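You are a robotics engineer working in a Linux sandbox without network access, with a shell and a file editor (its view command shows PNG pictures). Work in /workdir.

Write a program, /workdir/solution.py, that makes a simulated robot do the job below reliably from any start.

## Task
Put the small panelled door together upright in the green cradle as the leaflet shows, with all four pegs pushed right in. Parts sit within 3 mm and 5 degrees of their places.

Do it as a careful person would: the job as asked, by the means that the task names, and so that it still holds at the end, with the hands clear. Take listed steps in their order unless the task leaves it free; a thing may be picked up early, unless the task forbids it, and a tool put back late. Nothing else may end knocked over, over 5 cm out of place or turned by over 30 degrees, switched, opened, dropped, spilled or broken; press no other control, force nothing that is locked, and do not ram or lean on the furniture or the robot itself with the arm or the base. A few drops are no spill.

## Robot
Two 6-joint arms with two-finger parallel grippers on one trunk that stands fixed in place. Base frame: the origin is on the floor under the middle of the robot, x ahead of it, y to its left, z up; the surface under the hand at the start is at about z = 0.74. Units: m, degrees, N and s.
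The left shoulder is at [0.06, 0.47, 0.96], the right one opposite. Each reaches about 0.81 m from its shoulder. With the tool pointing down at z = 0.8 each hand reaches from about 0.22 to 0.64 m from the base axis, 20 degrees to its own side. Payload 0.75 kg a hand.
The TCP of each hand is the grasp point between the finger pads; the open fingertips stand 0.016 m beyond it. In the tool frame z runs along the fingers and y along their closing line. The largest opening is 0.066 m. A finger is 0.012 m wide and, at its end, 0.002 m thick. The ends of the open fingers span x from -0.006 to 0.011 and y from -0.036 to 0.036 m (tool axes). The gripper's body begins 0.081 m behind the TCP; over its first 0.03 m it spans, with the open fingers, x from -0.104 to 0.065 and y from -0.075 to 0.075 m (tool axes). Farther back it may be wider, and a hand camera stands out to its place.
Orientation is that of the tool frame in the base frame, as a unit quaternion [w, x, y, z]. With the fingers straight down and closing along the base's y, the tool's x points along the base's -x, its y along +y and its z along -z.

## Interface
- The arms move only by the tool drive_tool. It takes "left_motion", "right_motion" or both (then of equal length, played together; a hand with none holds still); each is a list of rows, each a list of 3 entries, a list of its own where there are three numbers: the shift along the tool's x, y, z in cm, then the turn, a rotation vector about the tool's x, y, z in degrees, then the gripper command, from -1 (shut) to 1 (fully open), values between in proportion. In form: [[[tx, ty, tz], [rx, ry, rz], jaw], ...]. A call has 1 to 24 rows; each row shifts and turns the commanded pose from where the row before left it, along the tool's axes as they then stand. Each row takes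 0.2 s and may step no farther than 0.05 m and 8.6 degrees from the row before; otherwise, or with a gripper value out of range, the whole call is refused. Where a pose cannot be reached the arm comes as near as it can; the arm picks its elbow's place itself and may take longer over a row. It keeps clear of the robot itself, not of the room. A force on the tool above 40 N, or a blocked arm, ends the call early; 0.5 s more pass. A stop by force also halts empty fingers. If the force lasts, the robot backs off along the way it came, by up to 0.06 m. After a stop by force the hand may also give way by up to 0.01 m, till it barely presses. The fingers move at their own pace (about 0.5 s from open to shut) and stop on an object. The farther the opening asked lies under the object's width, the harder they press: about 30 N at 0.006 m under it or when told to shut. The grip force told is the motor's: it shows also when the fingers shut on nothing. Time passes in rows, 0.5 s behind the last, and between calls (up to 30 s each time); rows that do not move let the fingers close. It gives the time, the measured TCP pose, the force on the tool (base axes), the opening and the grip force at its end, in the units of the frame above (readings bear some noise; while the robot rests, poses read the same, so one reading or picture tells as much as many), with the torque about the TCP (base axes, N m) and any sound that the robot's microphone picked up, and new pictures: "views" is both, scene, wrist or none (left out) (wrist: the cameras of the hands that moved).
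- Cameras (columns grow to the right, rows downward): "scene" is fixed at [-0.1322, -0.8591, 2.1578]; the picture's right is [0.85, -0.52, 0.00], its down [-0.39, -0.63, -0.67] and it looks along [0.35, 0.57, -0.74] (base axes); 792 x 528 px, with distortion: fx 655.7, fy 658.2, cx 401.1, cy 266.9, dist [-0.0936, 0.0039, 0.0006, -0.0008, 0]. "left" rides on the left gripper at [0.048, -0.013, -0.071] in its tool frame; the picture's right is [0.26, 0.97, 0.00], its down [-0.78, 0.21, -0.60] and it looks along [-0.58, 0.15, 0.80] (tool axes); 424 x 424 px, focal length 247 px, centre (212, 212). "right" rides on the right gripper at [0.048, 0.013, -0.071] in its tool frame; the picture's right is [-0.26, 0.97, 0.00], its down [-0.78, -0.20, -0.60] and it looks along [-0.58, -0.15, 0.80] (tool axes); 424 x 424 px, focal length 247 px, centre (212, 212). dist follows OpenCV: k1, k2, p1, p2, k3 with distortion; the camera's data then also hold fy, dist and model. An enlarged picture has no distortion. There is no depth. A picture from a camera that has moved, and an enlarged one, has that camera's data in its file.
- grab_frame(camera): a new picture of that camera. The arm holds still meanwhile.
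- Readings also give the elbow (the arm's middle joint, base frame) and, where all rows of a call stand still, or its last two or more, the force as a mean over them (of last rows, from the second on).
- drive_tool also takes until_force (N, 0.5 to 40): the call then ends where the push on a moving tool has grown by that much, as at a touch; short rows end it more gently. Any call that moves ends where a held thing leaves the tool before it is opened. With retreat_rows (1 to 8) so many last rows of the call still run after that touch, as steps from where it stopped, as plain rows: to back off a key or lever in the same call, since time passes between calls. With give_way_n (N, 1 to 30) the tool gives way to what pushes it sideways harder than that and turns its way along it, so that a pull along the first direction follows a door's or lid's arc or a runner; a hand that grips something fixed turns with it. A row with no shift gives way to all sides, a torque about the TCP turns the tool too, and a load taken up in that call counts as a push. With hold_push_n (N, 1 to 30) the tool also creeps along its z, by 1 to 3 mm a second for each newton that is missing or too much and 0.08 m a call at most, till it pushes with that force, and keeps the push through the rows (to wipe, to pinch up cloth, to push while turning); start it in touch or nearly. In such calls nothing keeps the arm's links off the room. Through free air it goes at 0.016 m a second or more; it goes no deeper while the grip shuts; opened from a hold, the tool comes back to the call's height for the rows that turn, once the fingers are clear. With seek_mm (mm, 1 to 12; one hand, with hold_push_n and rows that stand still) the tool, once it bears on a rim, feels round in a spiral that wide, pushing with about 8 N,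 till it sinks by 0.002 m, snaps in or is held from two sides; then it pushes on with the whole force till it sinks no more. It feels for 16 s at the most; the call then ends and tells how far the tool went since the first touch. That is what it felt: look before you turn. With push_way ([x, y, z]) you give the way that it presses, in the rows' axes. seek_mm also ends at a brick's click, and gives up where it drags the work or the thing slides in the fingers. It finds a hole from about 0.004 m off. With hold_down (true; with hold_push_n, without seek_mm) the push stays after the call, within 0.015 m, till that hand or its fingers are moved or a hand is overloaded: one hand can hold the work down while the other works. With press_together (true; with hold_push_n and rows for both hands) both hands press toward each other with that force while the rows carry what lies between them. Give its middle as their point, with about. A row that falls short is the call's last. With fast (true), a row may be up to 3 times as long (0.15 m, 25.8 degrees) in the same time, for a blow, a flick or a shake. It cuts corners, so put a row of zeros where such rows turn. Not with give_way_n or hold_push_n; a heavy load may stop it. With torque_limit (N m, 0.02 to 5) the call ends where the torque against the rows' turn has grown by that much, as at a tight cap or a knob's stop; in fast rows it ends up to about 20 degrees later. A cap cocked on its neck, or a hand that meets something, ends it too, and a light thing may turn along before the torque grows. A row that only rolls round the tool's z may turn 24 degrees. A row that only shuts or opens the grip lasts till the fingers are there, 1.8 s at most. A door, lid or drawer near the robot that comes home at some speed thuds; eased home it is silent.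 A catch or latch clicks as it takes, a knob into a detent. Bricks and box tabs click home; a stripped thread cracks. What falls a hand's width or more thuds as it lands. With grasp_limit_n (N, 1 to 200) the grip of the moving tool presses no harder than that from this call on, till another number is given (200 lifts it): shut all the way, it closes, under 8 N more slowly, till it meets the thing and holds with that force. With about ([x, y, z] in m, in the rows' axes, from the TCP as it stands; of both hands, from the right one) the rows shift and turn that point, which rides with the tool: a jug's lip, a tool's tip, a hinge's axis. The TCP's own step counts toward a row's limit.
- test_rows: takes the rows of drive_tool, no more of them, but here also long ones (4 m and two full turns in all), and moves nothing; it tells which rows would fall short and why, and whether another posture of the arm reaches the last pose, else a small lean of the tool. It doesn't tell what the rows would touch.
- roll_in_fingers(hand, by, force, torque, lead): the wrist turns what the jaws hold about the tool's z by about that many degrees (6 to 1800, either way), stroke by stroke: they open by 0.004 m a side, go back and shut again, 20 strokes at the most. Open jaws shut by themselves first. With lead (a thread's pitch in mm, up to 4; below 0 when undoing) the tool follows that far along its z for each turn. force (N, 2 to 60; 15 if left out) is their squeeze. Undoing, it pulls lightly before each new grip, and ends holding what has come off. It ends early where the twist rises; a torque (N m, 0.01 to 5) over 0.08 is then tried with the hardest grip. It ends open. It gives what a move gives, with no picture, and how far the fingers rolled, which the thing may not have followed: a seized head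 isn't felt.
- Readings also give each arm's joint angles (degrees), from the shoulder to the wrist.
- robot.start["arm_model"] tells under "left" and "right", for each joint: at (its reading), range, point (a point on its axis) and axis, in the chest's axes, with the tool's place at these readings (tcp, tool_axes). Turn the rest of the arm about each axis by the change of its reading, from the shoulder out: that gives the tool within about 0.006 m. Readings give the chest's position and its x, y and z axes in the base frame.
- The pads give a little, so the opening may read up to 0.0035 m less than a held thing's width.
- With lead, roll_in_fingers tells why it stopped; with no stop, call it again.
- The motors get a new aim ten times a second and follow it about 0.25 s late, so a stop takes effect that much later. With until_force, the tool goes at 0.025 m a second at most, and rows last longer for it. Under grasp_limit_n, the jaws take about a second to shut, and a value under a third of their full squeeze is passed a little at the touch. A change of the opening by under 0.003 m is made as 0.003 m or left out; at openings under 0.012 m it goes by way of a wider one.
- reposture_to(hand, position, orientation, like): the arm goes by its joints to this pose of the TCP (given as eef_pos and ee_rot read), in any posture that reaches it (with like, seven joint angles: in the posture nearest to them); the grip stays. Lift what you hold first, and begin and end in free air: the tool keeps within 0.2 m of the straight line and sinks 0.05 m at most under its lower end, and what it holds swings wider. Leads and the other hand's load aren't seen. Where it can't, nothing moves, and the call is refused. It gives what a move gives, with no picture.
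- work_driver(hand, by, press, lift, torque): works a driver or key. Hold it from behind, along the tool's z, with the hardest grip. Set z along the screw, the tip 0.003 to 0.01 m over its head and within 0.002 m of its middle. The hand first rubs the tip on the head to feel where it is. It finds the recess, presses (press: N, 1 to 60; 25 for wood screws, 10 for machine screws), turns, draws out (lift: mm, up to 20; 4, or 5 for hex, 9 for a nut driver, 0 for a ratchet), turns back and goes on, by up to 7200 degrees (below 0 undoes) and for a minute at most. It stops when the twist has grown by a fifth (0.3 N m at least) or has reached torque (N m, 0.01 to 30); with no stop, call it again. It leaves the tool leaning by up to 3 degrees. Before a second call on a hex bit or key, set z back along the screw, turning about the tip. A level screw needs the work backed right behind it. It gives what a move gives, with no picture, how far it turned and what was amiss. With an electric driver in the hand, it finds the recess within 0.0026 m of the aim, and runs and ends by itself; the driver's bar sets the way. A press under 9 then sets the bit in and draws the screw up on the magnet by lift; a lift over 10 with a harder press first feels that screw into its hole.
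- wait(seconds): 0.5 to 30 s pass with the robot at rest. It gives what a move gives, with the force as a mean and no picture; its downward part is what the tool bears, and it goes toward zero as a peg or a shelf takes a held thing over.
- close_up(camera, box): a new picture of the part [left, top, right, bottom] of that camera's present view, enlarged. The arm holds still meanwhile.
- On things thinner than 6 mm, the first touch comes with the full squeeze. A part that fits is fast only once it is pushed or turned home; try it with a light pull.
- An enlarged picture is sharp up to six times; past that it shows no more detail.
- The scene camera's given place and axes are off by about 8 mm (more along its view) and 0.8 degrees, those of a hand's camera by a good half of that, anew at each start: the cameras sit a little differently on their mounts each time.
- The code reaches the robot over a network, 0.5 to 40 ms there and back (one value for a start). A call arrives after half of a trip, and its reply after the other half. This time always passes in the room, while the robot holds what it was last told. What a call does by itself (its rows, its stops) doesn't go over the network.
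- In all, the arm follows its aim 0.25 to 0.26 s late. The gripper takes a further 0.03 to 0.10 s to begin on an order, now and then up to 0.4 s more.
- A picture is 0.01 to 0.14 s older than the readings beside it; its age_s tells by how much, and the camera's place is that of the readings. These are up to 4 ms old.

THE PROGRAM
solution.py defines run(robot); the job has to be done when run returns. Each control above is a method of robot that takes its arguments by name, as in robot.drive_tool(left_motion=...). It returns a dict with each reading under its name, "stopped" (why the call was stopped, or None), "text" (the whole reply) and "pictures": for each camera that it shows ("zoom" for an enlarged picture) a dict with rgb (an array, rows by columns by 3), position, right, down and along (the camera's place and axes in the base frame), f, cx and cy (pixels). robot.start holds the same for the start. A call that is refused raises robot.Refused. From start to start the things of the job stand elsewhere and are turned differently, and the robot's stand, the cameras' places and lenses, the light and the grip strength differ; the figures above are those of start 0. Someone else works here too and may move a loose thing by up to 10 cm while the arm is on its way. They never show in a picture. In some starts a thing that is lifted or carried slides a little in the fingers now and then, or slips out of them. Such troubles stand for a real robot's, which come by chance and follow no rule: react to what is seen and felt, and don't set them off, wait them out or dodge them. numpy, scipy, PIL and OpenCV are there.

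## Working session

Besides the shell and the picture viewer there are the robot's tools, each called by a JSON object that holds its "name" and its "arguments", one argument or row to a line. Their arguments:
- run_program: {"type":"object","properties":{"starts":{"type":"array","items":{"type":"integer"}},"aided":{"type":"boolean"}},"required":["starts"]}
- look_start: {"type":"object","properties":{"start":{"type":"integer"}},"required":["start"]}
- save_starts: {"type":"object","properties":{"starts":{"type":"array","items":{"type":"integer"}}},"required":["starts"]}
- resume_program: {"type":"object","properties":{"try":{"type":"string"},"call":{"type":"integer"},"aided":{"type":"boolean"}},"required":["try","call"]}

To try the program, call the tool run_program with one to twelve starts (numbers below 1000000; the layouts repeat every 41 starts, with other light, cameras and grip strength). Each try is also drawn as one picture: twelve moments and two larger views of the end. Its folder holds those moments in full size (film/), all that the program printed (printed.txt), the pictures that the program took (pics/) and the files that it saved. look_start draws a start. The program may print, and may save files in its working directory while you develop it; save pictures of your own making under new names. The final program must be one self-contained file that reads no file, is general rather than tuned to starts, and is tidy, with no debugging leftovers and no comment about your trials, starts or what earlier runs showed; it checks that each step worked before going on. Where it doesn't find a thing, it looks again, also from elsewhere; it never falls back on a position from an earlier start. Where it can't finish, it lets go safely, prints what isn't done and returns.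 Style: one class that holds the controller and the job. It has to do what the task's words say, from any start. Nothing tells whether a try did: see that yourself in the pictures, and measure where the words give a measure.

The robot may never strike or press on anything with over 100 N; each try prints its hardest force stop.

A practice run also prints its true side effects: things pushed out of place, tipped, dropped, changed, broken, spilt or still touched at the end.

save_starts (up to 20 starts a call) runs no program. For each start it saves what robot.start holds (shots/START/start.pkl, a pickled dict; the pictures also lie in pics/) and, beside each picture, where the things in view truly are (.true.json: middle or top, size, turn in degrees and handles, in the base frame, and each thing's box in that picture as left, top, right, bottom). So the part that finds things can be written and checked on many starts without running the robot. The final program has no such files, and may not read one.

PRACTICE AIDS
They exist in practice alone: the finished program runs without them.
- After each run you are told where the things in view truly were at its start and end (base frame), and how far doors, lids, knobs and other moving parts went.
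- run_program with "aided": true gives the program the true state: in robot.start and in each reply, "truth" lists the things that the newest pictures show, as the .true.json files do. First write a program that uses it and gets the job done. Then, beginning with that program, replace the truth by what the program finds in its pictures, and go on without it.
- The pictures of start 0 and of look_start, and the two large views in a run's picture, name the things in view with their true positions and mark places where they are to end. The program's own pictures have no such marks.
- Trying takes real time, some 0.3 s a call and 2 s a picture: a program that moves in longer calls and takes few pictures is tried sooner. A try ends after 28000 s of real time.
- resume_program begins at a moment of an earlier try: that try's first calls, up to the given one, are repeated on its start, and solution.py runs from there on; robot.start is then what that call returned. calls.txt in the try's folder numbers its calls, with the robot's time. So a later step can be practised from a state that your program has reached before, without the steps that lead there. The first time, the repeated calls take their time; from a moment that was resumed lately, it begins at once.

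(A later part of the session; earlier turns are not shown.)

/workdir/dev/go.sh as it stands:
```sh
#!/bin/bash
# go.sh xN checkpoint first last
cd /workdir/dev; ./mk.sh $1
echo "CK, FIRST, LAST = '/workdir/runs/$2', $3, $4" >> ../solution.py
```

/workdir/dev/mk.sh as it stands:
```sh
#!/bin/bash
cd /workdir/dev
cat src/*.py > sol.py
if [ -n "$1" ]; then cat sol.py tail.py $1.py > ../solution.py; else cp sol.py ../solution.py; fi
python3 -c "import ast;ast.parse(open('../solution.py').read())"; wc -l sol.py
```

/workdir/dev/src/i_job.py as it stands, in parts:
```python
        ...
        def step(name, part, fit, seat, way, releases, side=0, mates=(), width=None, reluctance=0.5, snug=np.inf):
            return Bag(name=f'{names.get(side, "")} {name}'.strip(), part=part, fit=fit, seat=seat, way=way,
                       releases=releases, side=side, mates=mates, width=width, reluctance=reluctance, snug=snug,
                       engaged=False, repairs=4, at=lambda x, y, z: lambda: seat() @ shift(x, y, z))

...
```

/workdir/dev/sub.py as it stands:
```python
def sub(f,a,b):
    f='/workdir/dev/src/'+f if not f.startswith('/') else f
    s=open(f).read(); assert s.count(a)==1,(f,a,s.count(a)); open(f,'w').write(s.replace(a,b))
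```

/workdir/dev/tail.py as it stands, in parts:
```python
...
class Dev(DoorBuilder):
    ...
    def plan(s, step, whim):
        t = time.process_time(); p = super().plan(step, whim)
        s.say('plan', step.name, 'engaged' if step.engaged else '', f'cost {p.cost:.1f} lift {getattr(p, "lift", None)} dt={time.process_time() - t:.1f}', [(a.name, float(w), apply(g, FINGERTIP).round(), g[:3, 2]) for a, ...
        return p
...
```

```bash
cd /workdir/dev; cat src/i_job.py
```

```text
    # ------------------------------------------------------------ the joints of the door

    def fit_bottom_rail(self, arm, step, lift):
        """Sets the rail aslant into the right end of the pocket, as the cradle's back leaves the fingers no room.

        Let go, its other end swings down.
        """
        side, shoulder = self.other(arm).side, np.array([0, -88.6, 0])

        def slanted(y, z):
            return lambda: step.seat() @ shift(0.2, y, z) @ step.way[-1]

        self.approach(arm, step, [(0, 115 * side, 50), (0, -115 * side, 50)], 60, 35)
        if step.engaged:
            self.enter(arm, step.at(0.5, 0, 9), six((0.8, 1.2, 0), (0, 0, 0.3)))
            self.lower(arm, step, lift, 7.5 - lift)
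        else:
            self.enter(arm, slanted(3, 5.2), six((1, 0, 0), 0), shoulder)
            self.aim_to_drop(arm, slanted(-0.2, lift + 0.5), six((1, 0.5, 1), (0.3, 0.7, 0.25)), shoulder, True)

    def fit_stile(self, arm, step, lift):
        """Slips the slot over the rail's tenon, past the rail's shoulder and the cradle's back, into the pocket."""
        side, reach = step.side, six((1.2, 0.3, 0), 0)
        self.approach(arm, step, [(0, HOLE_Y * side, 80)], 65, 20)
        self.enter(arm, step.at(-0.1 * side, 1.8, 44), reach)
        self.enter(arm, step.at(-0.6 * side, 1.8, 39), reach, guided=True)
        self.enter(arm, step.at(0.5 * side, -0.7, 9), six((1.2, 1.2, 0), 0), guided=True)
        self.lower(arm, step, lift, 3)

    def fit_peg(self, arm, step, lift):
        reach, way = six((0, 1, 1), 0), (1, 0, 0)
        self.approach(arm, step, [apply(step.seat(), (0, 0, 26))], 65, 30)
        self.enter(arm, step.at(0, 0, 17.5), reach, way=way)
        self.enter(arm, step.at(0, 0, 11.5), reach, way=way, guided=True)
        self.lower(arm, step, lift, 3, (2, 1, 1))

    def fit_muntin(self, arm, step, lift):
        self.approach(arm, step, [(0, 0, 84)], 55, 25)
        self.enter(arm, step.at(0, 0, 8.4), six((1.2, 0, 0), 0))
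        self.lower(arm, step, lift + 1, 2)
        self.aim_to_drop(arm, step.at(0, 0, lift + 1), six((2, 0.35, 1), (0.4, 1, 1)), touching=True)

    def fit_dark_panel(self, arm, step, lift):
        """Stands the panel in the rail's groove, leans it to leave room for a finger and slides its toe home.

        Let go, it rights itself into the stile's groove.
        """
        out, stile = np.array([0, step.side, 0]), step.mates[0]
        heel, toe = -22.35 * out, 22.35 * out
        self.approach(arm, step, [(0, 70 * step.side, 84)], 55, 25)
        if step.engaged:
            self.enter(arm, step.at(0, -8.5 * step.side, 1), six((1.2, 0, 0), 0), toe + [0, 0, 140], out)
            self.steer(arm, step.seat() @ shift(z=lift), six((2, 0.6, 1), 0.6), pace=1.5)
            return
        self.enter(arm, step.at(0, -20 * step.side, 8.5), six((1.2, 0, 0), (0, 0, 0.8)))
        self.steer(arm, step.seat() @ step.way[2], six(1.5, 1), heel, 2)
        bias = np.sign(apply(inv(step.seat()) @ stile.pose, (0, -18, 40))[X])
        for aside in (bias / 2, -bias / 2, bias, -bias):
            entry = step.seat() @ shift(1.5 * aside) @ step.way[3]
            self.steer(arm, shift(*-7 * out) @ entry, six((1.2, 1.5, 1.2), 1), toe, 2, 2)
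            self.note(f'lean {aside}', arm, entry, toe)
            self.glide(arm, entry @ inv(arm.grip), 1, apply(arm.grip, toe), True)
            self.note('slid', arm, entry, toe)
            self.inspect(arm)
            if apply(inv(stile.pose) @ arm.part.pose, toe)[Y] > -16.5:
                self.steer(arm, step.seat() @ step.way[-1], six((2, 0.5, 1), (0.6, 0.5, 1)), heel, 1.5)
                self.note('final', arm, step.seat() @ step.way[-1], heel)
                return
        raise Setback("the dark panel does not go into the stile's groove")

    def fit_light_panel(self, arm, step, lift):
        """Threads the panel from above between its neighbours, into the muntin's groove and down to the rail's."""
        muntin, foot, outward = step.mates[0], [(0, 40 * step.side, 88)], 0.6 * step.side

        def rim(height):
            aside = apply(muntin.pose, (0, 0, 137))[X] - step.seat()[X, 3]
            return shift(aside) @ step.seat() @ shift(z=height)

        if step.engaged:
            self.approach(arm, step, foot, 55, 25)
        else:
            self.approach(arm, step, [(0, 20 * step.side, 215)], 60, 30)
            self.enter(arm, lambda: rim(145.5), tries=6, care=(1, 0.4, 0))
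            self.enter(arm, lambda: rim(137.5), tries=8, care=(0.35, 1, 0))
            self.steer(arm, step.seat() @ shift(0, outward, max(16, lift + 3)), six(1.5, 0.5))
            self.note('down', arm, step.seat() @ shift(z=max(16, lift + 3)), ORIGIN)
            self.watch(arm, foot, 55, 25, [arm.part.pose, step.seat() @ shift(z=lift)])
            ensure(self.inspect(arm), 'the light panel is not to be seen in the hand')
        if lift > 9:
            self.aim_to_drop(arm, step.at(0, outward, lift), six((0.35, 0.5, 1.5), (0.3, 0.5, 0.5)),
                             np.array([0, 22.35 * step.side, 0]))
        else:
            self.enter(arm, step.at(0, 0, 8.5), six((1.2, 0, 0), (0, 0, 1)))
            self.lower(arm, step, lift, 7.5 - lift)
        self.spots = ()

    def fit_top_rail(self, arm, step, lift):
        """Lowers the rail aslant, one tenon after the other, and then levels it over the panels."""
        side, end = self.other(arm).side, np.array([0, HOLE_Y, 0])

        def slanted(y, z):
            return lambda: step.seat() @ shift(0, y, 36 + z) @ turn(X, 3.5)

        self.approach(arm, step, [(0, 100 * side, 246), (0, -100 * side, 246)], 70, 25)
        if not step.engaged:
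            self.enter(arm, slanted(3, 7.6), lead=-end, tries=8, care=(0.3, 1.5, 0))
            self.steer(arm, slanted(3, -1)(), six((1.5, 1, 1), 0.5), -end)
            self.steer(arm, slanted(-1.8, -2.5)(), six(1, 0.5), end)
            self.note('shifted', arm, slanted(-1.8, -2.5)(), end)
            self.inspect(arm)
            self.enter(arm, slanted(-1.8, -5.4), lead=end, tries=8, care=(0.3, 1, 0))
            self.steer(arm, step.seat() @ shift(z=11), six(1, 0.4), pace=2)
            self.note('level', arm, step.seat() @ shift(z=11), ORIGIN)
            self.inspect(arm)
        self.enter(arm, step.at(0, 0, 7), six((1.5, 0, 0), (0, 0, 0.5)))
        self.lower(arm, step, lift)

    # ------------------------------------------------------------ the job

    def steps(self, panels):
        """The leaflet's steps in its order, given the panels from dark to light.

        A step's seat is a function, as it follows the parts that it rests on; its way is given from the seat.
        The part may be let go at the heights in releases, which cost the more the greater the reluctance.
        It should sit within snug of its seat along the door, to leave room for its neighbours.
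        """
        cradle, rail, top, far_stile, near_stile, muntin = self.parts[1:7]
        stiles, pegs, names = {-1: far_stile, 1: near_stile}, iter(self.parts[:10:-1]), {-1: 'right', 1: 'left'}
        dark, light = (dict(zip((-1, 1), sorted(pair, key=lambda part: part.number))) for pair in (panels[:2], panels[2:]))

        def step(name, part, fit, seat, way, releases, side=0, mates=(), width=None, reluctance=0.5, snug=np.inf):
            return Bag(name=f'{names.get(side, "")} {name}'.strip(), part=part, fit=fit, seat=seat, way=way,
                       releases=releases, side=side, mates=mates, width=width, reluctance=reluctance, snug=snug,
                       engaged=False, repairs=4, at=lambda x, y, z: lambda: seat() @ shift(x, y, z))

        def level(pose, height):
            return shift(pose[X, 3], pose[Y, 3], height) @ turn(Z, np.degrees(np.arctan2(-pose[X, Y], pose[Y, Y])))

        def on_rail(y, z):
            return level(rail.pose @ shift(y=y), z)

        def along(part, y, z):
            """Where a point of a part lies along the bottom rail."""
            return apply(inv(rail.pose) @ part.pose, (0, y, z))[Y]

        def between_stiles():
            return on_rail((along(stiles[1], 0, 40) + along(stiles[-1], 0, 40)) / 2, 71.6)

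        def across_stiles():
            right, left = (apply(stiles[side].pose, (0, 0, 205)) for side in (-1, 1))
            heading = np.degrees(np.arctan2(right[X] - left[X], left[Y] - right[Y]))
            return shift(*(left + right)[:2] / 2, 210) @ turn(Z, heading)

        def stile(side):
            return step('stile', stiles[side], self.fit_stile, lambda: on_rail(HOLE_Y * side, 36) @ turn(Z, 90 - 90 * side),
                        [shift(-28 * side, 2, 58), shift(0, 2, 49), shift()], (0, 3), side)

        def peg(name, side, height):
            return step(name, next(pegs), self.fit_peg,
                        lambda: stiles[side].pose @ turn(Z, 90 - 90 * side) @ shift(9, 0, height) @ turn(Y, -90),
                        [shift(z=36), shift(z=24), shift()], (0, 3, 6), side, [stiles[side]], reluctance=4)

        def dark_panel(side):
            leans = shift(y=-22.35 * side) @ turn(X, np.array([7, 10]) * side) @ shift(y=22.35 * side)
            way = [shift(-24, -20 * side, 24), shift(0, -20 * side, 14), shift(0, -20 * side, 0.4),
                   shift(0, -4 * side, 0.4) @ leans[0], shift(z=0.2) @ leans[1]]
            return step('dark panel', dark[side], self.fit_dark_panel,
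                        lambda: on_rail(along(stiles[side], -31.6, 40), 71.5), way, (0,), side, [stiles[side]], 44.7,
                        snug=1.4)

        def light_panel(side):
            def seat():
                return on_rail((along(muntin, 6 * side, 140) + along(dark[side], -22.35 * side, 140)) / 2, 71.5)
            return step('light panel', light[side], self.fit_light_panel, seat,
                        [shift(-24, 0, 160), shift(z=152), shift(z=70), shift()], (5, 7, 12, 18, 23, 27, 31), side,
                        [muntin, dark[side]], 44.7)

        slant, tipped = turn(X, 3.5), shift(y=-125) @ turn(X, 6) @ shift(y=125)
        return [step('bottom rail', rail, self.fit_bottom_rail, lambda: level(cradle.pose, 36),
                     [shift(-28, 3, 30) @ tipped, shift(-2, 3, 14) @ tipped, tipped], (0, 2, 4, 6), reluctance=3),
                stile(-1), stile(1), peg('lower peg', -1, 22), peg('lower peg', 1, 22),
                step('muntin', muntin, self.fit_muntin, between_stiles, [shift(-28, 0, 24), shift(z=14), shift()],
                     (0, 2), snug=1.2),
                dark_panel(-1), dark_panel(1), light_panel(-1), light_panel(1),
                step('top rail', top, self.fit_top_rail, across_stiles,
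                     [shift(-28, 3, 58) @ slant, shift(0, 3, 49) @ slant, shift()], (0, 3), mates=list(stiles.values())),
                peg('upper peg', -1, 192), peg('upper peg', 1, 192)]

    def offset(self, step):
        """How a part's middle is shifted and turned from its place, in the axes of that place."""
        middle = shift(*step.part.shape.middle)
        return twist_of(inv(step.seat() @ middle) @ step.part.pose @ middle)

    def is_within(self, step, limits):
        """Whether a part lies within limits of its place; as it can't lie too deep, that side counts half."""
        part, offset = step.part, self.offset(step)
        offset[Z] = max(offset[Z], -offset[Z] / 2)
        return not part.arm and not part.lost and abs(offset / limits[part.kind]).max() < 1

    def is_home(self, step, number):
        """Whether a part is in its place, and at the first tries also snugly so."""
        return self.is_within(step, HOME) and (number > 1 or abs(self.offset(step)[Y]) < step.snug)

    def pin(self, step):
        """Takes a peg to sit in its stile's hole, so that little but its depth is left to be seen."""
        if self.touched:
            self.allow_for_play()
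        peg, stile, carry = step.part, step.mates[0], np.eye(len(self.spread))
        self.place_part(peg, step.seat() @ shift(z=(inv(step.seat()) @ peg.pose)[Z, 3]))
        carry[peg.slots] = 0
        carry[peg.slots, stile.slots] = adjoint(inv(peg.pose) @ stile.pose)
        self.spread = carry @ self.spread @ carry.T
        self.loosen([peg], six((0.3, 0.3, 3), (2.5, 2.5, 0.1)), peg.pose)

    def take_stock(self, step, again):
        """Finds out where a step's part is, and whether it is in its joint already."""
        part = step.part
        for arm in self.arms:
            if not arm.part and not arm.jaw:
                self.let_go(arm)
        if not part.arm and (again or part.fitted or part.lost):
            part.rest, part.missed = None, 0
            if part.fitted and part.kind == 'peg':
                self.pin(step)
            if part.lost or not self.examine(part, step.mates):
                self.find(part, step.seat())
        twins = (self.flips(part)[:, None] @ self.spins(part)).reshape(-1, 4, 4)
        self.relabel(part, twins[norm(twist_of(inv(step.seat()) @ part.pose @ twins)[:, 3:]).argmin()])
        part.fitted = step.engaged = self.is_within(step, ENGAGED)

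    def attempt(self, step, number):
        """Tries once to bring a part home from wherever it is; later tries may pull it out of its joint again."""
        part, self.mates = step.part, step.mates
        self.take_stock(step, number)
        if self.is_home(step, number):
            return
        plan = self.plan(step, min(number, 3))
        if np.isinf(plan.cost) and not step.engaged:
            self.drag(part)
        ensure(np.isfinite(plan.cost), f'no hand can get a grip on the {part.kind}')
        self.fetch(step, plan)
        arm = part.arm
        if plan.twin is None:
            self.put_down(arm)
            raise Setback(f'the {part.kind} lies badly for fitting')
        ensure(step.engaged or self.move(arm, self.joints(arm, step.seat() @ step.way[0] @ inv(arm.grip))),
               f'there is no way to carry the {part.kind}')
        try:
            step.fit(arm, step, plan.lift)
        except Setback:
            if arm.part and step.engaged and number < 2:
                self.let_go(arm)
            elif arm.part:
                self.withdraw(arm, step)
            raise
        self.let_go(arm)
        part.fitted = self.touched = True
        self.place_part(part, step.seat(), 2 * PLAY[part.kind])
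        if part.kind == 'peg':
            self.pin(step)
        seen = (self.sees(self.other(arm), [part, *step.mates], self.spots) if self.spots
                else self.examine(part, step.mates))
        ensure(seen and self.is_home(step, number), f'the {part.kind} did not settle in its place')

    def do(self, step, attempts):
        """Tries a step several times and ends with empty hands; tells whether it is done."""
        for number in range(attempts):
            try:
                self.attempt(step, number)
                step.part.rest = inv(self.parts[1].pose) @ step.seat()
                return True
            except (Setback, self.robot.Refused, np.linalg.LinAlgError) as trouble:
                print(f'{step.name}: {trouble}')
        self.empty_hands()
        return False

    def empty_hands(self):
        for arm, _ in itertools.product(self.arms, range(3)):
            with contextlib.suppress(Setback):
                if arm.part:
                    self.put_down(arm)
                elif not arm.jaw:
                    self.let_go(arm)

    def repair(self, steps):
        """Looks again at parts that seem to have left their places, and puts them back."""
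        for step in steps:
            if step.repairs and not self.is_within(step, HOME):
                step.repairs -= 1
                self.do(step, 2)

    def check_on(self, steps, pegs_too=False):
        """Looks for the parts that the latest pictures did not show where they should be."""
        for step in steps:
            if step.part.missed >= 2 or pegs_too and step.part.kind == 'peg':
                with contextlib.suppress(Setback):
                    self.take_stock(step, True)

    def assemble(self, steps):
        for number, step in enumerate(steps):
            for _ in range(3):
                self.check_on(steps)
                self.repair(steps[:number])
                if self.do(step, 5):
                    break
            else:
                return
        for _ in range(3):
            self.check_on(steps[::-1], True)
            if all(self.is_within(step, HOME) for step in steps):
                return
            self.repair(steps[::-1])

    def work(self):
        """Does the whole job, leaves the hands empty and clear, and says how it went."""
        try:
            self.clear_the_view()
            ensure(self.locate_kit(), 'the kit is nowhere to be seen')
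            views = [view for arm in self.arms for view in self.survey(arm)]
            panels = [part for part in self.parts if part.kind == 'panel']
            steps = self.steps(sorted(panels, key=lambda part: self.shade(part, views)))
        except Setback as trouble:
            print(f'Nothing is done: {trouble}.')
            return
        self.assemble(steps)
        for arm in self.arms:
            with contextlib.suppress(Setback):
                self.park(arm)
        missing = [step.name for step in steps if not self.is_within(step, HOME)]
        print('Not in place: ' + ', '.join(missing) + '.' if missing else 'The door is together and pegged.')


def run(robot):
    DoorBuilder(robot).work()
```

```bash
cd /workdir/dev; cat tail.py x7.py x8.py x5.py sub.py scan.py
```

```text
# ================= development harness =================
import pickle, time, os, sys, resource
from PIL import Image
np.set_printoptions(precision=2, suppress=True, linewidth=220)
DEG = np.array([1, 1, 1, 57.296, 57.296, 57.296])


LOG = None
def log(*a):
    global LOG
    LOG = LOG or open('log.txt', 'w')
    print(*a, file=LOG, flush=True)


class Spy:
    def __init__(s, robot):
        s.robot = robot; s.start = robot.start; s.Refused = robot.Refused; s.n = 0; s.pics = 0; s.last = robot.start; s.truth = robot.start.get('truth'); s.log = []
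    def __getattr__(s, name):
        f = getattr(s.robot, name)
        def call(**kw):
            try: r = f(**kw)
            except s.Refused as e:
                log('  !! REFUSED', s.n, name, e); raise
            s.n += 1
            if 't' in r: s.last = r
            if r.get('truth'): s.truth = r['truth']
            if r.get('stopped') or 'short' in r['text']: log('  !!', s.n, name, r.get('stopped'), [l for l in r['text'].split('\n') if not l.startswith(('left_', 'right_', 'chest', 't:'))])
            elif name in ('drive_tool', 'reposture_to', 'wait'):
                extra = [l for l in r['text'].split('\n') if l.strip() and not l.startswith(('left_', 'right_', 'chest', 't:')) and 'joints allow' not in l and 'stops so far' not in l]
                if extra: log('  ..', s.n, name, extra)
            return r
        return call


def overlay(d, view, scale=2):
    camera = view.camera
    im = cv2.resize(view.rgb, None, fx=scale, fy=scale, interpolation=cv2.INTER_CUBIC)
    poses = d.poses(); m = DoorBuilder.marks(d, view, camera, poses, None, 5)
    if len(m.owner):
        uv = (project(view, apply(inv(camera), m.places)) + .5) * scale - .5
        for u in uv: cv2.circle(im, tuple((u * 16).round().astype(int).tolist()), 12, (0, 255, 255), -1, cv2.LINE_AA, 4)
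    if camera[:3, 1][2] > 0: im = im[::-1, ::-1]
    return im


def slim(views):
    return [Bag(**{**{k: x for k, x in v.__dict__.items() if k != 'image'}, 'maps': {}, 'rgb': cv2.imencode('.png', v.rgb, [cv2.IMWRITE_PNG_COMPRESSION, 1])[1]}) for v in views]


class Dev(DoorBuilder):
    verbose = 1
    keep = True
    last_fit = None
    def __init__(s, robot):
        super().__init__(Spy(robot)); s.t0 = time.time(); s.moves = []; s.nfit = 0; s.done = 0
    def say(s, *a): log(f'[{s.robot.n} t={s.robot.last.get("t", 0):.0f} r={time.time() - s.t0:.0f}]', *a)
    def state(s):
        st = {k: v for k, v in s.__dict__.items() if k not in ('robot', 't0', 'moves', 'last_fit', 'all_steps')}
        return st
    def dump(s, path, *extra):
        held = [a.views for a in s.arms]
        for a in s.arms: a.views = []
        pickle.dump((s.robot.n, s.state(), *extra), open(path, 'wb'))
        for a, v in zip(s.arms, held): a.views = v
    def checkpoint(s, name):
        s.keep_time(); s.dump(f'ck_{name}.pk'); s.say('CHECKPOINT', name)
    def restore(s, path):
        s.robot.n, st = pickle.load(open(path, 'rb'))[:2]; s.__dict__.update(st)
        for p in s.parts: p.shape = SHAPES[p.kind]; p.missed = getattr(p, 'missed', 0)
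        s.read(s.robot.start)
        return s.steps([s.parts[k] for k in s.order])
    def keep_time(s): s.read(s.robot.wait(seconds=0.5))
    def steps(s, panels):
        fresh = not hasattr(s, 'order')
        s.order = [p.number for p in panels]; s.all_steps = super().steps(panels)
        if fresh:
            s.say('panels', s.order)
            for arm in s.arms: s.say('model', arm.model * np.r_[DEG, np.ones(6), DEG])
            s.checkpoint('survey')
        return s.all_steps
    def route(s, arm, goal, margin, count):
        t = time.process_time(); r = super().route(arm, goal, margin, count)
        if time.process_time() - t > 5: s.say(f'slow route {time.process_time() - t:.1f}s', arm.name, margin, None if r is None else len(r))
        return r
    def fit(s, views, camera, doubt):
        s.nfit += 1
        s.last_fit = r = super().fit(views, camera, doubt)
        return r
    def make_out(s, arm, views, focus):
        if s.keep: s.dump(f'fit{s.robot.n:04d}.pk', slim(views), arm.name, [p.number for p in focus], sys._getframe(3).f_code.co_name + '/' + sys._getframe(4).f_code.co_name + '/' + sys._getframe(5).f_code.co_name)
        return super().make_out(arm, views, focus)
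    def adopt(s, views, r):
        s.last_fit = r; super().adopt(views, r)
    def slide_of(s, part, views):
        r = super().slide_of(part, views)
        if r: s.say('SLIDE', part.kind, r)
        return r
    def turn_round(s, part, views, margin):
        r = super().turn_round(part, views, margin)
        if r: s.say('TURNED ROUND', part.kind)
        return r
    def look(s, arm, spots=(), field=70, focus=()):
        f = focus[0] if focus else None; was = f and f.pose; t = time.process_time(); camera = s.tool(arm) @ s.lens(arm); s.nfit = 0
        ok = super().look(arm, spots, field, focus); r = s.last_fit
        if r.quality:
            mid = f and f.shape.middle
            if s.verbose: s.say('look', arm.name, ok, f'q={r.quality:.2f} n={s.nfit} dt={time.process_time() - t:.1f} cam', twist_of(inv(camera) @ r.poses[-1]) * DEG, 'weak', {f'{p.kind}{i}': round(float(p.support), 2) for i, p in enumerate(s.parts) if p.support is not None and p.support < 0.55},
                                *(['\n        focus', f.support and round(f.support, 2), s.error(was, f.pose, mid) * DEG, 'sd', np.sqrt(np.diag(s.spread[f.slots, f.slots])) * DEG] if f else []))
        else: s.say('look blind')
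        Image.fromarray(np.hstack([overlay(s, v) for v in arm.views])).save(f'L{s.robot.n:04d}.jpg', quality=88)
        return ok
    def note(s, tag, arm, pose, lead):
        s.say('   ', tag, s.error(pose, arm.part.pose, np.array(lead, float)) * DEG, 'F', np.array(s.robot.last[arm.name + '_force']), 'w', round(arm.opening, 1))
    def plan(s, step, whim):
        t = time.process_time(); p = super().plan(step, whim)
        s.say('plan', step.name, 'engaged' if step.engaged else '', f'cost {p.cost:.1f} lift {getattr(p, "lift", None)} dt={time.process_time() - t:.1f}', [(a.name, float(w), apply(g, FINGERTIP).round(), g[:3, 2]) for a, g, w in p.holds], twist_of(p.meeting) * DEG if hasattr(p, 'meeting') else None)
        return p
    def move(s, arm, *a, **k):
        ok = super().move(arm, *a, **k)
        if not ok: s.say('MOVE FAILED', arm.name, a, arm.q)
        return ok
    def take(s, arm, part, grip, width):
        super().take(arm, part, grip, width)
        s.say('take', arm.name, part.kind, 'support', part.support, 'opening', arm.opening, twist_of(shift(*-FINGERTIP) @ arm.grip @ grip @ shift(*FINGERTIP)) * DEG)
    def find(s, part, seat):
        s.say('FIND', part.kind, s.truth(part)); super().find(part, seat); s.say('FOUND', s.truth(part), part.pose[:3, 3])
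    def check_on(s, steps, pegs_too=False):
        gone = {x.name: x.part.missed for x in steps if x.part.missed >= 2}
        if gone or pegs_too: s.say('CHECK_ON', gone, pegs_too)
        super().check_on(steps, pegs_too)
        if pegs_too: s.say('FINAL', *['\n   ' + x.name + ' ' + str(s.offset(x) * DEG) for x in steps if x.part.kind == 'peg' or not s.is_within(x, HOME)])
    def drag(s, part):
        s.say('DRAG', part.kind, s.truth(part)); super().drag(part); s.say('DRAGGED', s.truth(part))
    def attempt(s, step, number):
        try: super().attempt(step, number)
        except Setback as e:
            s.say('SETBACK', step.name, number, e, '| offset', s.offset(step) * DEG); raise
    def do(s, step, attempts):
        if attempts == 2: s.say('REPAIR', step.name, s.offset(step) * DEG)
        ok = super().do(step, attempts); k = [x is step for x in s.all_steps].index(True)
        s.say('STEP', k, ok, 'MB', resource.getrusage(resource.RUSAGE_SELF).ru_maxrss // 1024, 'offset', s.offset(step) * DEG, s.truth(step.part))
        if not ok or k >= s.done: s.checkpoint(f'{k}' if ok else f'fail{s.robot.n}')
        s.done = max(s.done, k + ok)
        if not ok and s.give_up: raise SystemExit
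        return ok
    give_up = True
    def truth(s, part=None):
        """compares centres of parts with the truth, relative to the board"""
        T = s.robot.truth or []
        for t in T + (s.robot.start.get('truth') or []):
            if 'kit board' in t['name'] and not hasattr(s, 'origin'): s.origin = np.array(t['centre']) * 1000 + [50, 0, 0]; s.origin[2] = 759
        out = []
        for p in ([part] if part else s.parts[1:]):
            c = apply(p.pose, p.shape.middle)
            cand = [t for t in T if p.kind in t['name'] and 'board' not in t['name']]
            if not cand or not hasattr(s, 'origin'): continue
            t = min(cand, key=lambda t: norm(np.array(t['centre']) * 1000 - s.origin - c)); tc = np.array(t['centre']) * 1000 - s.origin
            out.append(f"{p.kind} true {tc} yaw {t['yaw']} tilt {t['tilt']} est-true {c - tc} rot {(twist_of(p.pose) * DEG)[3:]}")
        return '\n      '.join(out)

def run(robot):
    d = Dev(robot)
    with contextlib.suppress(SystemExit):
        d.work()
    d.pictures('scene')
    d.keep_time()

class Dropper(Dev):
    """drops chosen parts on their way"""
    drops = {}
    armed = None
    def fetch(s, step, plan):
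        k = [x is step for x in s.all_steps].index(True)
        if k in s.drops and not step.engaged: s.armed = [step.part, *s.drops.pop(k)]
        super().fetch(step, plan)
    def follow(s, arm, path, pace, touching=False):
        if s.armed and arm.part is s.armed[0] and pace >= 20:
            s.armed[1] -= 1
            if s.armed[1] <= 0:
                share, s.armed = s.armed[2], None
                super().follow(arm, [arm.q + share * (path[0] - arm.q)], pace)
                s.say('DROP', arm.part.kind, 'at', apply(arm.part.pose, arm.part.shape.middle))
                s.set_jaw(arm, arm.opening + 9); arm.aim, arm.command, arm.in_step = arm.aim, arm.command, False
                s.set_jaw(arm, 0)
                s.say('STILL HELD'); return False
        return super().follow(arm, path, pace, touching)
    def state(s):
        return {k: v for k, v in super().state().items() if k not in ('armed', 'drops')}


def claim():
    for k in range(100):
        with contextlib.suppress(FileExistsError):
            os.mkdir(f'/workdir/dev/claims/{k}'); return k


def run(robot):
    d = Dropper(robot); d.drops = dict(PLANS[claim() % len(PLANS)]); d.say('PLAN', d.drops)
    with contextlib.suppress(SystemExit):
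        d.work()
    d.pictures('scene')
    d.keep_time()

def run(robot):
    d = Dev(robot); steps = d.restore(CK)
    with contextlib.suppress(SystemExit):
        for k in range(FIRST, LAST + 1):
            d.repair(steps[:k])
            d.do(steps[k], 5)
    d.keep_time()
def sub(f,a,b):
    f='/workdir/dev/src/'+f if not f.startswith('/') else f
    s=open(f).read(); assert s.count(a)==1,(f,a,s.count(a)); open(f,'w').write(s.replace(a,b))
import sys,re,glob
import numpy as np
for f in sys.argv[1:]:
    L=[l.rstrip() for l in open(f+'/log.txt')]
    print('==',f); step=[]; n=0
    for i,l in enumerate(L):
        if any(k in l for k in ('!!','  .. ','FAILED','slow route','blind','False','Error','Traceback','FIND','FOUND','SETBACK','SLIDE','TURNED','REPAIR','Not in','Nothing','The door')): print('   ',l[:200])
        m=re.match(r'\s+focus (\S+) \[(.*?)\]',l)
        if m:
            v=np.array(m.group(2).split(),float)
            if (abs(v[:3]).max()>3 or abs(v[3:]).max()>3.5): print('   ',L[i-1][:50],'|',l.strip()[:60])
        m=re.search(r'look \w+ True q=(\S+) n=\d+ dt=\S+ cam \[(.*?)\]',l)
        if m and n>0:
            v=np.array(m.group(2).split(),float)
            if float(m.group(1))<0.7 or abs(v[:3]).max()>2.5: print('    cam?',l[:150])
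        m=re.search(r'\]     (hover|press|sweep|slid|bear|aimed|lowered)',l)
        if m: step.append(m.group(1)[:2].replace('ho','h').replace('pr','p').replace('sw','s').replace('sl','S').replace('ai','a').replace('lo','l'))
        m=re.search(r't=(\d+).*STEP (\d+) (\w+)',l)
        if 'CHECKPOINT survey' in l: n=1
        if m: print(f'  step {m.group(2)} t={m.group(1)} {m.group(3)}',''.join(step), re.findall(r'est-true (\[.*?\])',l)); step=[]
```

```bash
cd /workdir/dev; python3 - <<'E'
from sub import sub
sub('i_job.py',"if np.isinf(plan.cost) and not step.engaged:\n","if np.isinf(plan.cost) and not step.engaged and not part.arm:\n")
E
grep -n "CHECKPOINT fail" ../runs/030_start51/log.txt ../runs/030_start52/log.txt; ./go.sh x5 030_start51/ck_fail144.pk 1 2; ls ../runs | tail -8
```

```text
../runs/030_start51/log.txt:69:[145 t=317 r=236] CHECKPOINT fail144
../runs/030_start52/log.txt:140:[292 t=632 r=455] CHECKPOINT fail291
2075 sol.py
029_start49
029_start50
030_start47
030_start51
030_start52
030_start53
030_start54
030_start55
```

{"name": "resume_program", "arguments": {
  "try": "030_start51",
  "call": 145,
  "aided": true
}}

```text
start 51: the program ran to its end; ended at 560 s after 110 calls; force stops 0; side effects: none; picture: runs/031_start51/film.png
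truly, at the start (base frame, m): wide bottom rail middle [0.47, 0.07, 0.781], turned -90.0 degrees; narrow top rail middle [0.405, 0.07, 0.777], turned -90.0 degrees; oak stile middle [0.61, 0.42, 0.864], turned -90.0 degrees; oak stile middle [0.61, 0.345, 0.864], turned -90.0 degrees; oak muntin middle [0.61, 0.275, 0.832], turned -90.0 degrees; walnut panel middle [0.54, -0.155, 0.833], turned -90.0 degrees; maple panel middle [0.54, -0.245, 0.833], turned -90.0 degrees; maple panel middle [0.62, -0.155, 0.833], turned -90.0 degrees; walnut panel middle [0.62, -0.245, 0.833], turned -90.0 degrees; walnut peg middle [0.48, 0.405, 0.775], turned -90.0 degrees; walnut peg middle [0.48, 0.355, 0.775], turned -90.0 degrees; walnut peg middle [0.48, 0.305, 0.775], turned -90.0 degrees; walnut peg middle [0.48, 0.255, 0.775], turned -90.0 degrees; panelled door kit board middle [0.52, 0.07, 0.767], turned -90.0 degrees; door cradle middle [0.57, 0.07, 0.797], turned -90.0 degrees
truly, at the end (base frame, m): wide bottom rail middle [0.57, 0.07, 0.817], turned -90.0 degrees; narrow top rail middle [0.405, 0.07, 0.777], turned -90.0 degrees; oak stile middle [0.57, -0.037, 0.9], turned 90.0 degrees; oak stile middle [0.57, 0.177, 0.9], turned -90.0 degrees; oak muntin middle [0.61, 0.275, 0.832], turned -90.0 degrees; walnut panel middle [0.54, -0.155, 0.833], turned -90.0 degrees; maple panel middle [0.54, -0.245, 0.833], turned -90.0 degrees; maple panel middle [0.62, -0.155, 0.833], turned -90.0 degrees; walnut panel middle [0.62, -0.245, 0.833], turned -90.0 degrees; walnut peg middle [0.48, 0.405, 0.775], turned -90.0 degrees; walnut peg middle [0.48, 0.355, 0.775], turned -90.0 degrees; walnut peg middle [0.48, 0.305, 0.775], turned -90.0 degrees; door cradle middle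 [0.57, 0.07, 0.797], turned -90.0 degrees; panelled door kit board middle [0.52, 0.07, 0.767], turned -90.0 degrees; panelled door leaflet middle [0.855, 0.053, 0.873], turned -75.0 degrees
right stile: no hand can get a grip on the stile
```

```bash
cd /workdir/dev; cut -c1-220 ../runs/031_start51/log.txt | head -60; ./go.sh x5 030_start52/ck_fail291.pk 4 4
```

```text
[145 t=317 r=0] plan right stile  cost inf lift 0 dt=0.2 [('left', 20.0, array([ 0., -8., 55.]), array([0., 0., 1.]))] None
[145 t=317 r=0] DRAG stile stile true [-117.  415.   -9.] yaw 89.0 tilt 0 est-true [ 0.29  0.32 -0.12] rot [-127.      0.5   127.11]
[152 t=339 r=10] DRAGGED stile true [-108.  418.   -9.] yaw 90.0 tilt 0 est-true [ 2.36  3.35 -0.12] rot [-127.      0.5   127.11]
[152 t=339 r=10] SETBACK right stile 0 no hand can get a grip on the stile | offset [ 105.85 -528.75 -150.07    0.38   89.95   -0.37]
[156 t=342 r=15] look left True q=0.59 n=2 dt=1.2 cam [ 0.04 -0.18 -0.23 -0.01  0.02 -0.03] weak {'stile4': 0.41} 
        focus 0.41 [ -1.23  -6.15   5.   -20.02   3.3   -1.21] sd [0.23 0.14 0.16 0.05 0.15 0.22]
[162 t=357 r=22] look right True q=0.88 n=2 dt=0.9 cam [ 0.07 -0.17  0.03 -0.06 -0.05  0.05] weak {} 
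        focus 0.89 [-1.83  3.33 -4.99 20.38 -3.17  1.17] sd [0.19 0.19 0.23 0.08 0.08 0.14]
[162 t=357 r=24] plan right stile  cost 10.6 lift 0 dt=0.6 [('left', 35.8, array([ -3.,   0., 155.]), array([1., 0., 0.])), ('right', 35.8, array([ 3.,  0., 55.]), array([-0.79,  0.  , -0.61]))] [-108.86  -30.33   77.29 
[165 t=362 r=26] look left True q=0.93 n=1 dt=0.2 cam [-0.07 -0.35 -0.16  0.    0.01 -0.03] weak {} 
        focus 1.0 [-0.21 -0.31  0.26 -0.05  0.08  0.06] sd [0.14 0.13 0.15 0.05 0.06 0.13]
[169 t=372 r=30] take left stile support 0.999999999996049 opening 35.3 [-0.62  0.   -0.42  0.   -0.16  0.  ]
[179 t=401 r=49] look right True q=0.74 n=2 dt=1.5 cam [-0.25  0.08 -0.33 -0.02 -0.04  0.05] weak {} 
        focus 0.68 [-0.15 -0.42  0.55 -0.41  0.32  0.68] sd [0.46 0.14 0.23 0.05 0.21 0.24]
[183 t=412 r=54] take right stile support 0.6842025699158215 opening 35.3 [-0.11  0.   -0.09 -0.   -0.08  0.  ]
[195 t=442 r=73] look left True q=0.95 n=1 dt=1.1 cam [-0.33  0.08  0.06  0.05 -0.08  0.01] weak {} 
        focus 0.95 [-0.04  0.31 -1.15 -0.76 -0.73 -0.41] sd [0.15 0.34 0.15 0.31 0.16 0.17]
[200 t=451 r=80] look left True q=0.94 n=1 dt=0.7 cam [-0.1   0.16  0.01 -0.    0.01 -0.02] weak {} 
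        focus 0.95 [-0.14  0.    0.53  0.02  0.06  0.01] sd [0.15 0.28 0.12 0.2  0.13 0.12]
[203 t=457 r=83]     hover [-0.31 -0.43  1.52  0.01  0.11 -0.11] F [ 1.4  0.9 -1.6] w 35.3
[204 t=459 r=84]     press [ 0.19  0.5  -2.45  0.13  0.04 -0.03] F [-0.4  1.8  0.7] w 35.3
[205 t=461 r=86]     press [ 0.21 -0.11 -3.17  0.01 -0.23  0.17] F [1.9 2.6 1.2] w 35.3
[206 t=466 r=90]     press [ 0.46 -0.   -0.85 -0.1  -0.3   0.16] F [-6.8 -8.6  2.5] w 35.3
[207 t=468 r=91]     press [-0.3  -0.36 -5.16 -0.04  0.03  0.05] F [-3.1 -3.2  0.8] w 35.3
[209 t=471 r=94]     lowered [ 0.5   0.27  0.4   0.01 -0.13  0.6 ] F [ 3.4  4.5 -1.5] w 35.3
[211 t=471 r=96] look left True q=0.93 n=1 dt=0.8 cam [ 0.03 -0.08 -0.02 -0.03  0.01  0.1 ] weak {} 
        focus 0.93 [ 0.1  -0.06 -0.19 -0.    0.08  0.01] sd [0.16 0.29 0.17 0.18 0.12 0.1 ]
[215 t=479 r=102] look left True q=0.94 n=1 dt=1.5 cam [-0.06  0.08  0.07 -0.02  0.04  0.02] weak {} 
        focus 0.94 [-0.15 -0.02 -0.04 -0.05 -0.04  0.13] sd [0.2  0.36 0.1  0.28 0.18 0.14]
[215 t=479 r=102] STEP 1 True MB 177 offset [ 0.2   0.22 -0.04  0.05  0.04  0.12] stile true [   0. -106.  141.] yaw 90.0 tilt 90 est-true [ 0.66 -0.99 -0.09] rot [   0.06   -0.08 -179.83]
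[216 t=482 r=103] CHECKPOINT 1
[216 t=482 r=103] plan left stile  cost 3.6 lift 0 dt=0.3 [('left', 35.8, array([-3.,  0., 75.]), array([ 0.61,  0.  , -0.79]))] None
[220 t=489 r=107] look left True q=0.94 n=1 dt=0.3 cam [-0.21 -0.18  0.31 -0.04 -0.   -0.  ] weak {} 
        focus 0.93 [-0.01  0.01  0.01  0.   -0.    0.  ] sd [0.08 0.09 0.05 0.04 0.04 0.09]
[225 t=500 r=112] take left stile support 0.9328911431879325 opening 35.3 [ 0.24  0.    0.11  0.    0.14 -0.  ]
[234 t=523 r=127] look right True q=0.86 n=1 dt=1.1 cam [-0.09 -0.31 -0.09 -0.06 -0.02  0.08] weak {} 
        focus 0.85 [-0.73 -0.66  0.13  0.34 -0.45 -0.21] sd [0.2  0.47 0.09 0.28 0.15 0.16]
[239 t=532 r=134] look right True q=0.89 n=1 dt=0.7 cam [-0.05 -0.22 -0.22 -0.03  0.02 -0.08] weak {} 
        focus 0.88 [ 0.11 -0.13  0.25  0.23 -0.04 -0.03] sd [0.2  0.38 0.07 0.2  0.14 0.13]
[242 t=538 r=138]     hover [ 0.38  0.02  2.96  0.16 -0.24 -0.15] F [ 0.7  0.1 -2. ] w 35.3
[243 t=540 r=139]     press [ 1.96  0.79 -1.33  0.36 -0.52  0.03] F [-0.8  0.4  5.1] w 35.3
[244 t=542 r=141]     press [-0.3  -0.24 -5.21  0.3   0.13 -0.18] F [-3.3  2.2 -0.7] w 35.3
[245 t=544 r=143]     press [ 0.36  0.3  -3.93  0.08 -0.03 -0.43] F [ 1.5 -1.2  1.3] w 35.3
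[246 t=548 r=146]     press [-0.16  0.79 -4.02  0.19 -0.08 -0.26] F [1.2 0.7 1.9] w 35.3
[247 t=550 r=148]     lowered [ 0.22  0.23  0.47  0.09 -0.04 -0.22] F [ 0.7 -0.1 -1. ] w 35.3
[249 t=550 r=150] look right True q=0.84 n=2 dt=1.4 cam [-0.3  -0.29 -0.12  0.    0.06 -0.01] weak {} 
        focus 0.8 [-0.1   0.18  0.    0.03 -0.06  0.04] sd [0.19 0.37 0.1  0.19 0.13 0.12]
[253 t=557 r=158] look right True q=0.84 n=2 dt=1.7 cam [-0.19 -0.24  0.21 -0.01  0.02 -0.04] weak {} 
        focus 0.83 [ 0.1   0.39  0.03 -0.01 -0.06  0.13] sd [0.31 0.62 0.08 0.41 0.25 0.19]
[253 t=557 r=158] STEP 2 True MB 177 offset [ 0.12  0.5   0.03 -0.01 -0.06  0.18] stile true [  0. 107. 141.] yaw -90.0 tilt 90 est-true [ 0.43  0.53 -0.02] rot [-0.01 -0.06  0.17]
[254 t=560 r=159] CHECKPOINT 2
2075 sol.py
```

{"name": "resume_program", "arguments": {
  "try": "030_start52",
  "call": 292,
  "aided": true
}}

```text
start 52: the program ran to its end; ended at 994 s after 128 calls; force stops 0; side effects: none; picture: runs/032_start52/film.png
truly, at the start (base frame, m): wide bottom rail middle [0.47, 0.07, 0.781], turned -90.0 degrees; narrow top rail middle [0.405, 0.07, 0.777], turned -90.0 degrees; oak stile middle [0.61, 0.42, 0.864], turned -90.0 degrees; oak stile middle [0.61, 0.345, 0.864], turned -90.0 degrees; oak muntin middle [0.61, 0.275, 0.832], turned -90.0 degrees; walnut panel middle [0.54, -0.155, 0.833], turned -90.0 degrees; maple panel middle [0.54, -0.245, 0.833], turned -90.0 degrees; maple panel middle [0.62, -0.155, 0.833], turned -90.0 degrees; walnut panel middle [0.62, -0.245, 0.833], turned -90.0 degrees; walnut peg middle [0.48, 0.405, 0.775], turned -90.0 degrees; walnut peg middle [0.48, 0.355, 0.775], turned -90.0 degrees; walnut peg middle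 [0.48, 0.305, 0.775], turned -90.0 degrees; walnut peg middle [0.48, 0.255, 0.775], turned -90.0 degrees; oak drawer pull middle [0.455, -0.64, 0.754], turned 87.0 degrees; walnut candle block middle [0.535, -0.65, 0.754], turned 98.0 degrees; beech door wedge middle [0.62, -0.64, 0.754], turned 94.0 degrees
truly, at the end (base frame, m): wide bottom rail middle [0.571, 0.07, 0.817], turned -90.0 degrees; narrow top rail middle [0.405, 0.07, 0.777], turned -90.0 degrees; oak stile middle [0.571, -0.038, 0.9], turned 90.0 degrees; oak stile middle [0.571, 0.177, 0.9], turned -90.0 degrees; oak muntin middle [0.61, 0.275, 0.832], turned -90.0 degrees; walnut panel middle [0.54, -0.155, 0.833], turned -90.0 degrees; maple panel middle [0.54, -0.245, 0.833], turned -90.0 degrees; maple panel middle [0.62, -0.155, 0.833], turned -90.0 degrees; walnut panel middle [0.62, -0.245, 0.833], turned -90.0 degrees; walnut peg middle [0.48, 0.405, 0.775], turned -90.0 degrees; walnut peg middle [0.48, 0.355, 0.775], turned -90.0 degrees; walnut peg middle [0.564, 0.177, 0.817], turned -91.0 degrees; walnut peg middle [0.564, -0.037, 0.817], turned 92.0 degrees; door cradle middle [0.571, 0.07, 0.797], turned -90.0 degrees; panelled door kit board middle [0.52, 0.07, 0.767], turned -90.0 degrees; panelled door leaflet middle [0.842, 0.171, 0.873], turned -88.0 degrees
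left lower peg: no hand can get a grip on the peg
left lower peg: no hand can get a grip on the peg
left lower peg: the peg is out of reach
```

```bash
cd /workdir/dev; cut -c1-220 ../runs/032_start52/log.txt | grep -v focus | head -70
```

```text
[292 t=632 r=1] plan left lower peg  cost inf lift 0 dt=0.9 [('left', 14.0, array([-2.,  0., 22.]), array([ 0.38,  0.  , -0.92]))] None
[292 t=632 r=1] DRAG peg peg true [-90. 335.  16.] yaw -90.0 tilt 0 est-true [123.3    9.5   24.57] rot [-73.95 128.3  -66.67]
[300 t=658 r=11] DRAGGED peg true [-90. 335.  16.] yaw -90.0 tilt 0 est-true [111.21   5.94  24.57] rot [-73.95 128.3  -66.67]
[300 t=658 r=11] SETBACK left lower peg 0 no hand can get a grip on the peg | offset [-17.48 233.9  -28.99  85.85 -93.81  -4.18]
[303 t=661 r=16] look left True q=0.86 n=2 dt=1.9 cam [-0.01 -0.03  0.03 -0.04  0.01  0.03] weak {} 
[308 t=675 r=24] look right True q=0.79 n=2 dt=1.0 cam [-0.14  0.14 -0.07 -0.02  0.01 -0.06] weak {'top rail3': 0.54, 'peg13': 0.28} 
[308 t=675 r=24] FIND peg peg true [-90. 335.  16.] yaw -90.0 tilt 0 est-true [122.    12.86  31.52] rot [-97.89 123.16 -65.98]
[314 t=694 r=34] look left True q=0.85 n=1 dt=0.2 cam [ 0.11  0.21  0.16 -0.05  0.03 -0.  ] weak {}
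[316 t=699 r=38] look left True q=0.80 n=1 dt=0.2 cam [-0.    0.07  0.02 -0.05 -0.04 -0.11] weak {}
[320 t=711 r=43] look right True q=0.85 n=1 dt=0.2 cam [ 0.01  0.13 -0.09  0.01 -0.    0.04] weak {}
[323 t=722 r=49] look right True q=0.92 n=1 dt=0.2 cam [ 0.33 -0.23 -0.45  0.19  0.07  0.03] weak {}
[327 t=758 r=122] look left True q=0.89 n=1 dt=0.7 cam [-0.24 -0.1   0.19 -0.01 -0.04  0.01] weak {} 
[330 t=761 r=126] look right True q=0.94 n=2 dt=0.9 cam [ 0.07  0.51 -0.24  0.06 -0.06 -0.08] weak {} 
[333 t=767 r=130] look left True q=0.95 n=2 dt=1.1 cam [-0.14 -0.12 -0.27 -0.03 -0.01 -0.03] weak {} 
[333 t=767 r=131] FOUND peg true [-90. 335.  16.] yaw -90.0 tilt 0 est-true [138.34  21.56  10.04] rot [-63.05  47.01  77.92] [ 50.64 341.75  21.03]
[333 t=767 r=132] plan left lower peg  cost inf lift 0 dt=0.6 [('left', 14.0, array([-2.,  0., 22.]), array([ 0.38,  0.  , -0.92]))] None
[333 t=767 r=132] DRAG peg peg true [-90. 335.  16.] yaw -90.0 tilt 0 est-true [138.34  21.56  10.04] rot [-55.85 -50.36 -57.21]
[341 t=793 r=144] DRAGGED peg true [-90. 335.  16.] yaw -90.0 tilt 0 est-true [126.03  18.84  10.04] rot [-55.85 -50.36 -57.21]
[341 t=793 r=144] SETBACK left lower peg 1 no hand can get a grip on the peg | offset [-32.31 246.74 -43.73 -77.81  25.43  -0.84]
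[344 t=796 r=147] look left True q=0.94 n=2 dt=0.9 cam [ 0.02 -0.22 -0.08 -0.02  0.02  0.06] weak {'peg13': 0.45} 
[349 t=809 r=154] look right True q=0.88 n=2 dt=0.4 cam [ 0.05  0.33 -0.12  0.02 -0.01  0.03] weak {} 
[349 t=809 r=155] plan left lower peg  cost inf lift 0 dt=0.7 [('left', 14.0, array([-2.,  0., 22.]), array([ 0.38,  0.  , -0.92]))] None
[349 t=809 r=155] DRAG peg peg true [-90. 335.  16.] yaw -90.0 tilt 0 est-true [127.52  19.12  10.21] rot [-46.96 -58.43 -58.67]
[349 t=809 r=155] SETBACK left lower peg 2 the peg is out of reach | offset [-32.26 247.02 -44.78 -71.39  19.18  -7.8 ]
[352 t=813 r=158] look left True q=0.96 n=2 dt=1.1 cam [ 0.15 -0.2   0.08 -0.11  0.07  0.08] weak {} 
[356 t=822 r=164] look right True q=0.93 n=2 dt=0.9 cam [ 0.57  0.5   0.35 -0.17  0.18  0.07] weak {} 
[356 t=822 r=164] FIND peg peg true [-90. 335.  16.] yaw -90.0 tilt 0 est-true [128.2   17.43  12.55] rot [-71.85 -46.04 -75.58]
[360 t=835 r=170] look left True q=0.81 n=1 dt=0.2 cam [ 0.07  0.03 -0.15 -0.02 -0.01  0.01] weak {}
[362 t=840 r=173] look left True q=0.75 n=1 dt=0.3 cam [ 0.23  0.17 -0.25 -0.    0.06 -0.07] weak {}
[367 t=854 r=179] look right True q=0.90 n=1 dt=0.2 cam [-0.33  0.61 -0.63  0.04 -0.05 -0.01] weak {}
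[370 t=863 r=183] look right True q=0.90 n=1 dt=0.2 cam [ 0.25  0.32 -0.23  0.    0.01  0.07] weak {}
[373 t=898 r=239] look left True q=0.81 n=2 dt=1.8 cam [ 0.03 -0.2   0.06 -0.01 -0.03  0.02] weak {'stile4': 0.53} 
[377 t=907 r=244] look right True q=0.87 n=2 dt=0.8 cam [-0.1   0.47 -0.04 -0.04 -0.07 -0.08] weak {'peg13': 0.36} 
[380 t=910 r=247] look left True q=0.88 n=2 dt=1.2 cam [ 0.08  0.11 -0.16  0.1   0.06 -0.05] weak {} 
[383 t=915 r=250] look right True q=0.90 n=1 dt=0.2 cam [-0.02  0.12 -0.03 -0.08 -0.04  0.03] weak {'muntin6': 0.55} 
[383 t=915 r=251] FOUND peg true [-110.  248.   16.] yaw -90.0 tilt 0 est-true [-0.46  0.51 -0.24] rot [  0.6    0.18 -66.33] [-110.41  248.67   -0.04]
[383 t=915 r=252] plan left lower peg  cost 10.1 lift 0 dt=1.0 [('left', 14.0, array([ 0.,  2., 24.]), array([ 0.  ,  0.61, -0.79]))] None
[389 t=934 r=261] look left True q=0.87 n=1 dt=0.4 cam [-0.    0.23 -0.02  0.03 -0.06 -0.01] weak {} 
[395 t=948 r=267] take left peg support 0.8487084870744317 opening 12.4 [ 0.03  0.    0.46  0.   -0.11 -0.  ]
[402 t=965 r=279] look right True q=0.91 n=1 dt=1.1 cam [-0.51  0.13  0.32  0.11 -0.03 -0.02] weak {} 
[405 t=969 r=283] look right True q=0.92 n=1 dt=0.4 cam [-0.31  0.09  0.29  0.07 -0.04  0.  ] weak {} 
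[407 t=973 r=285]     hover [-2.34 -0.12  0.07  0.25  0.02 -0.24] F [ 0.3  1.  -0.4] w 12.4
[408 t=976 r=287]     press [ 2.76 -1.2   0.22  0.03  0.04 -0.41] F [-3.7  3.8  1.9] w 12.4
[409 t=978 r=289]     press [ 2.24 -1.17  0.33  0.22 -0.   -0.21] F [-4.2  3.3  2.3] w 12.4
[412 t=984 r=296]     lowered [ 0.33 -1.47  0.18  0.16 -0.02 -0.06] F [-1.5 -0.9  1.1] w 12.4
[414 t=984 r=297] look right True q=0.96 n=1 dt=0.4 cam [-0.2  -0.04  0.15  0.02 -0.03 -0.04] weak {} 
[418 t=991 r=303] look right True q=0.90 n=1 dt=1.2 cam [-0.25  0.1   0.1   0.06 -0.03 -0.04] weak {} 
[418 t=991 r=303] STEP 4 True MB 287 offset [-0.09 -0.31  0.14  1.36 -0.42 -0.  ] peg true [ -6. 107.  58.] yaw -91.0 tilt 90 est-true [-0.26 -0.53 -0.08] rot [  0.99 -90.3    1.14]
[419 t=993 r=303] CHECKPOINT 4
```

```bash
cd /workdir/dev; python3 -c "
from PIL import Image
ims=[Image.open(f'../runs/032_start52/L{n:04d}.jpg') for n in (327,330,333)]
ims=[im.resize((im.width//2,im.height//2)) for im in ims]
W=max(i.width for i in ims); o=Image.new('RGB',(W,sum(i.height for i in ims))); y=0
for i in ims: o.paste(i,(0,y)); y+=i.height
o.save('/workdir/m.png'); print(o.size)"
```

```text
(848, 1272)
```

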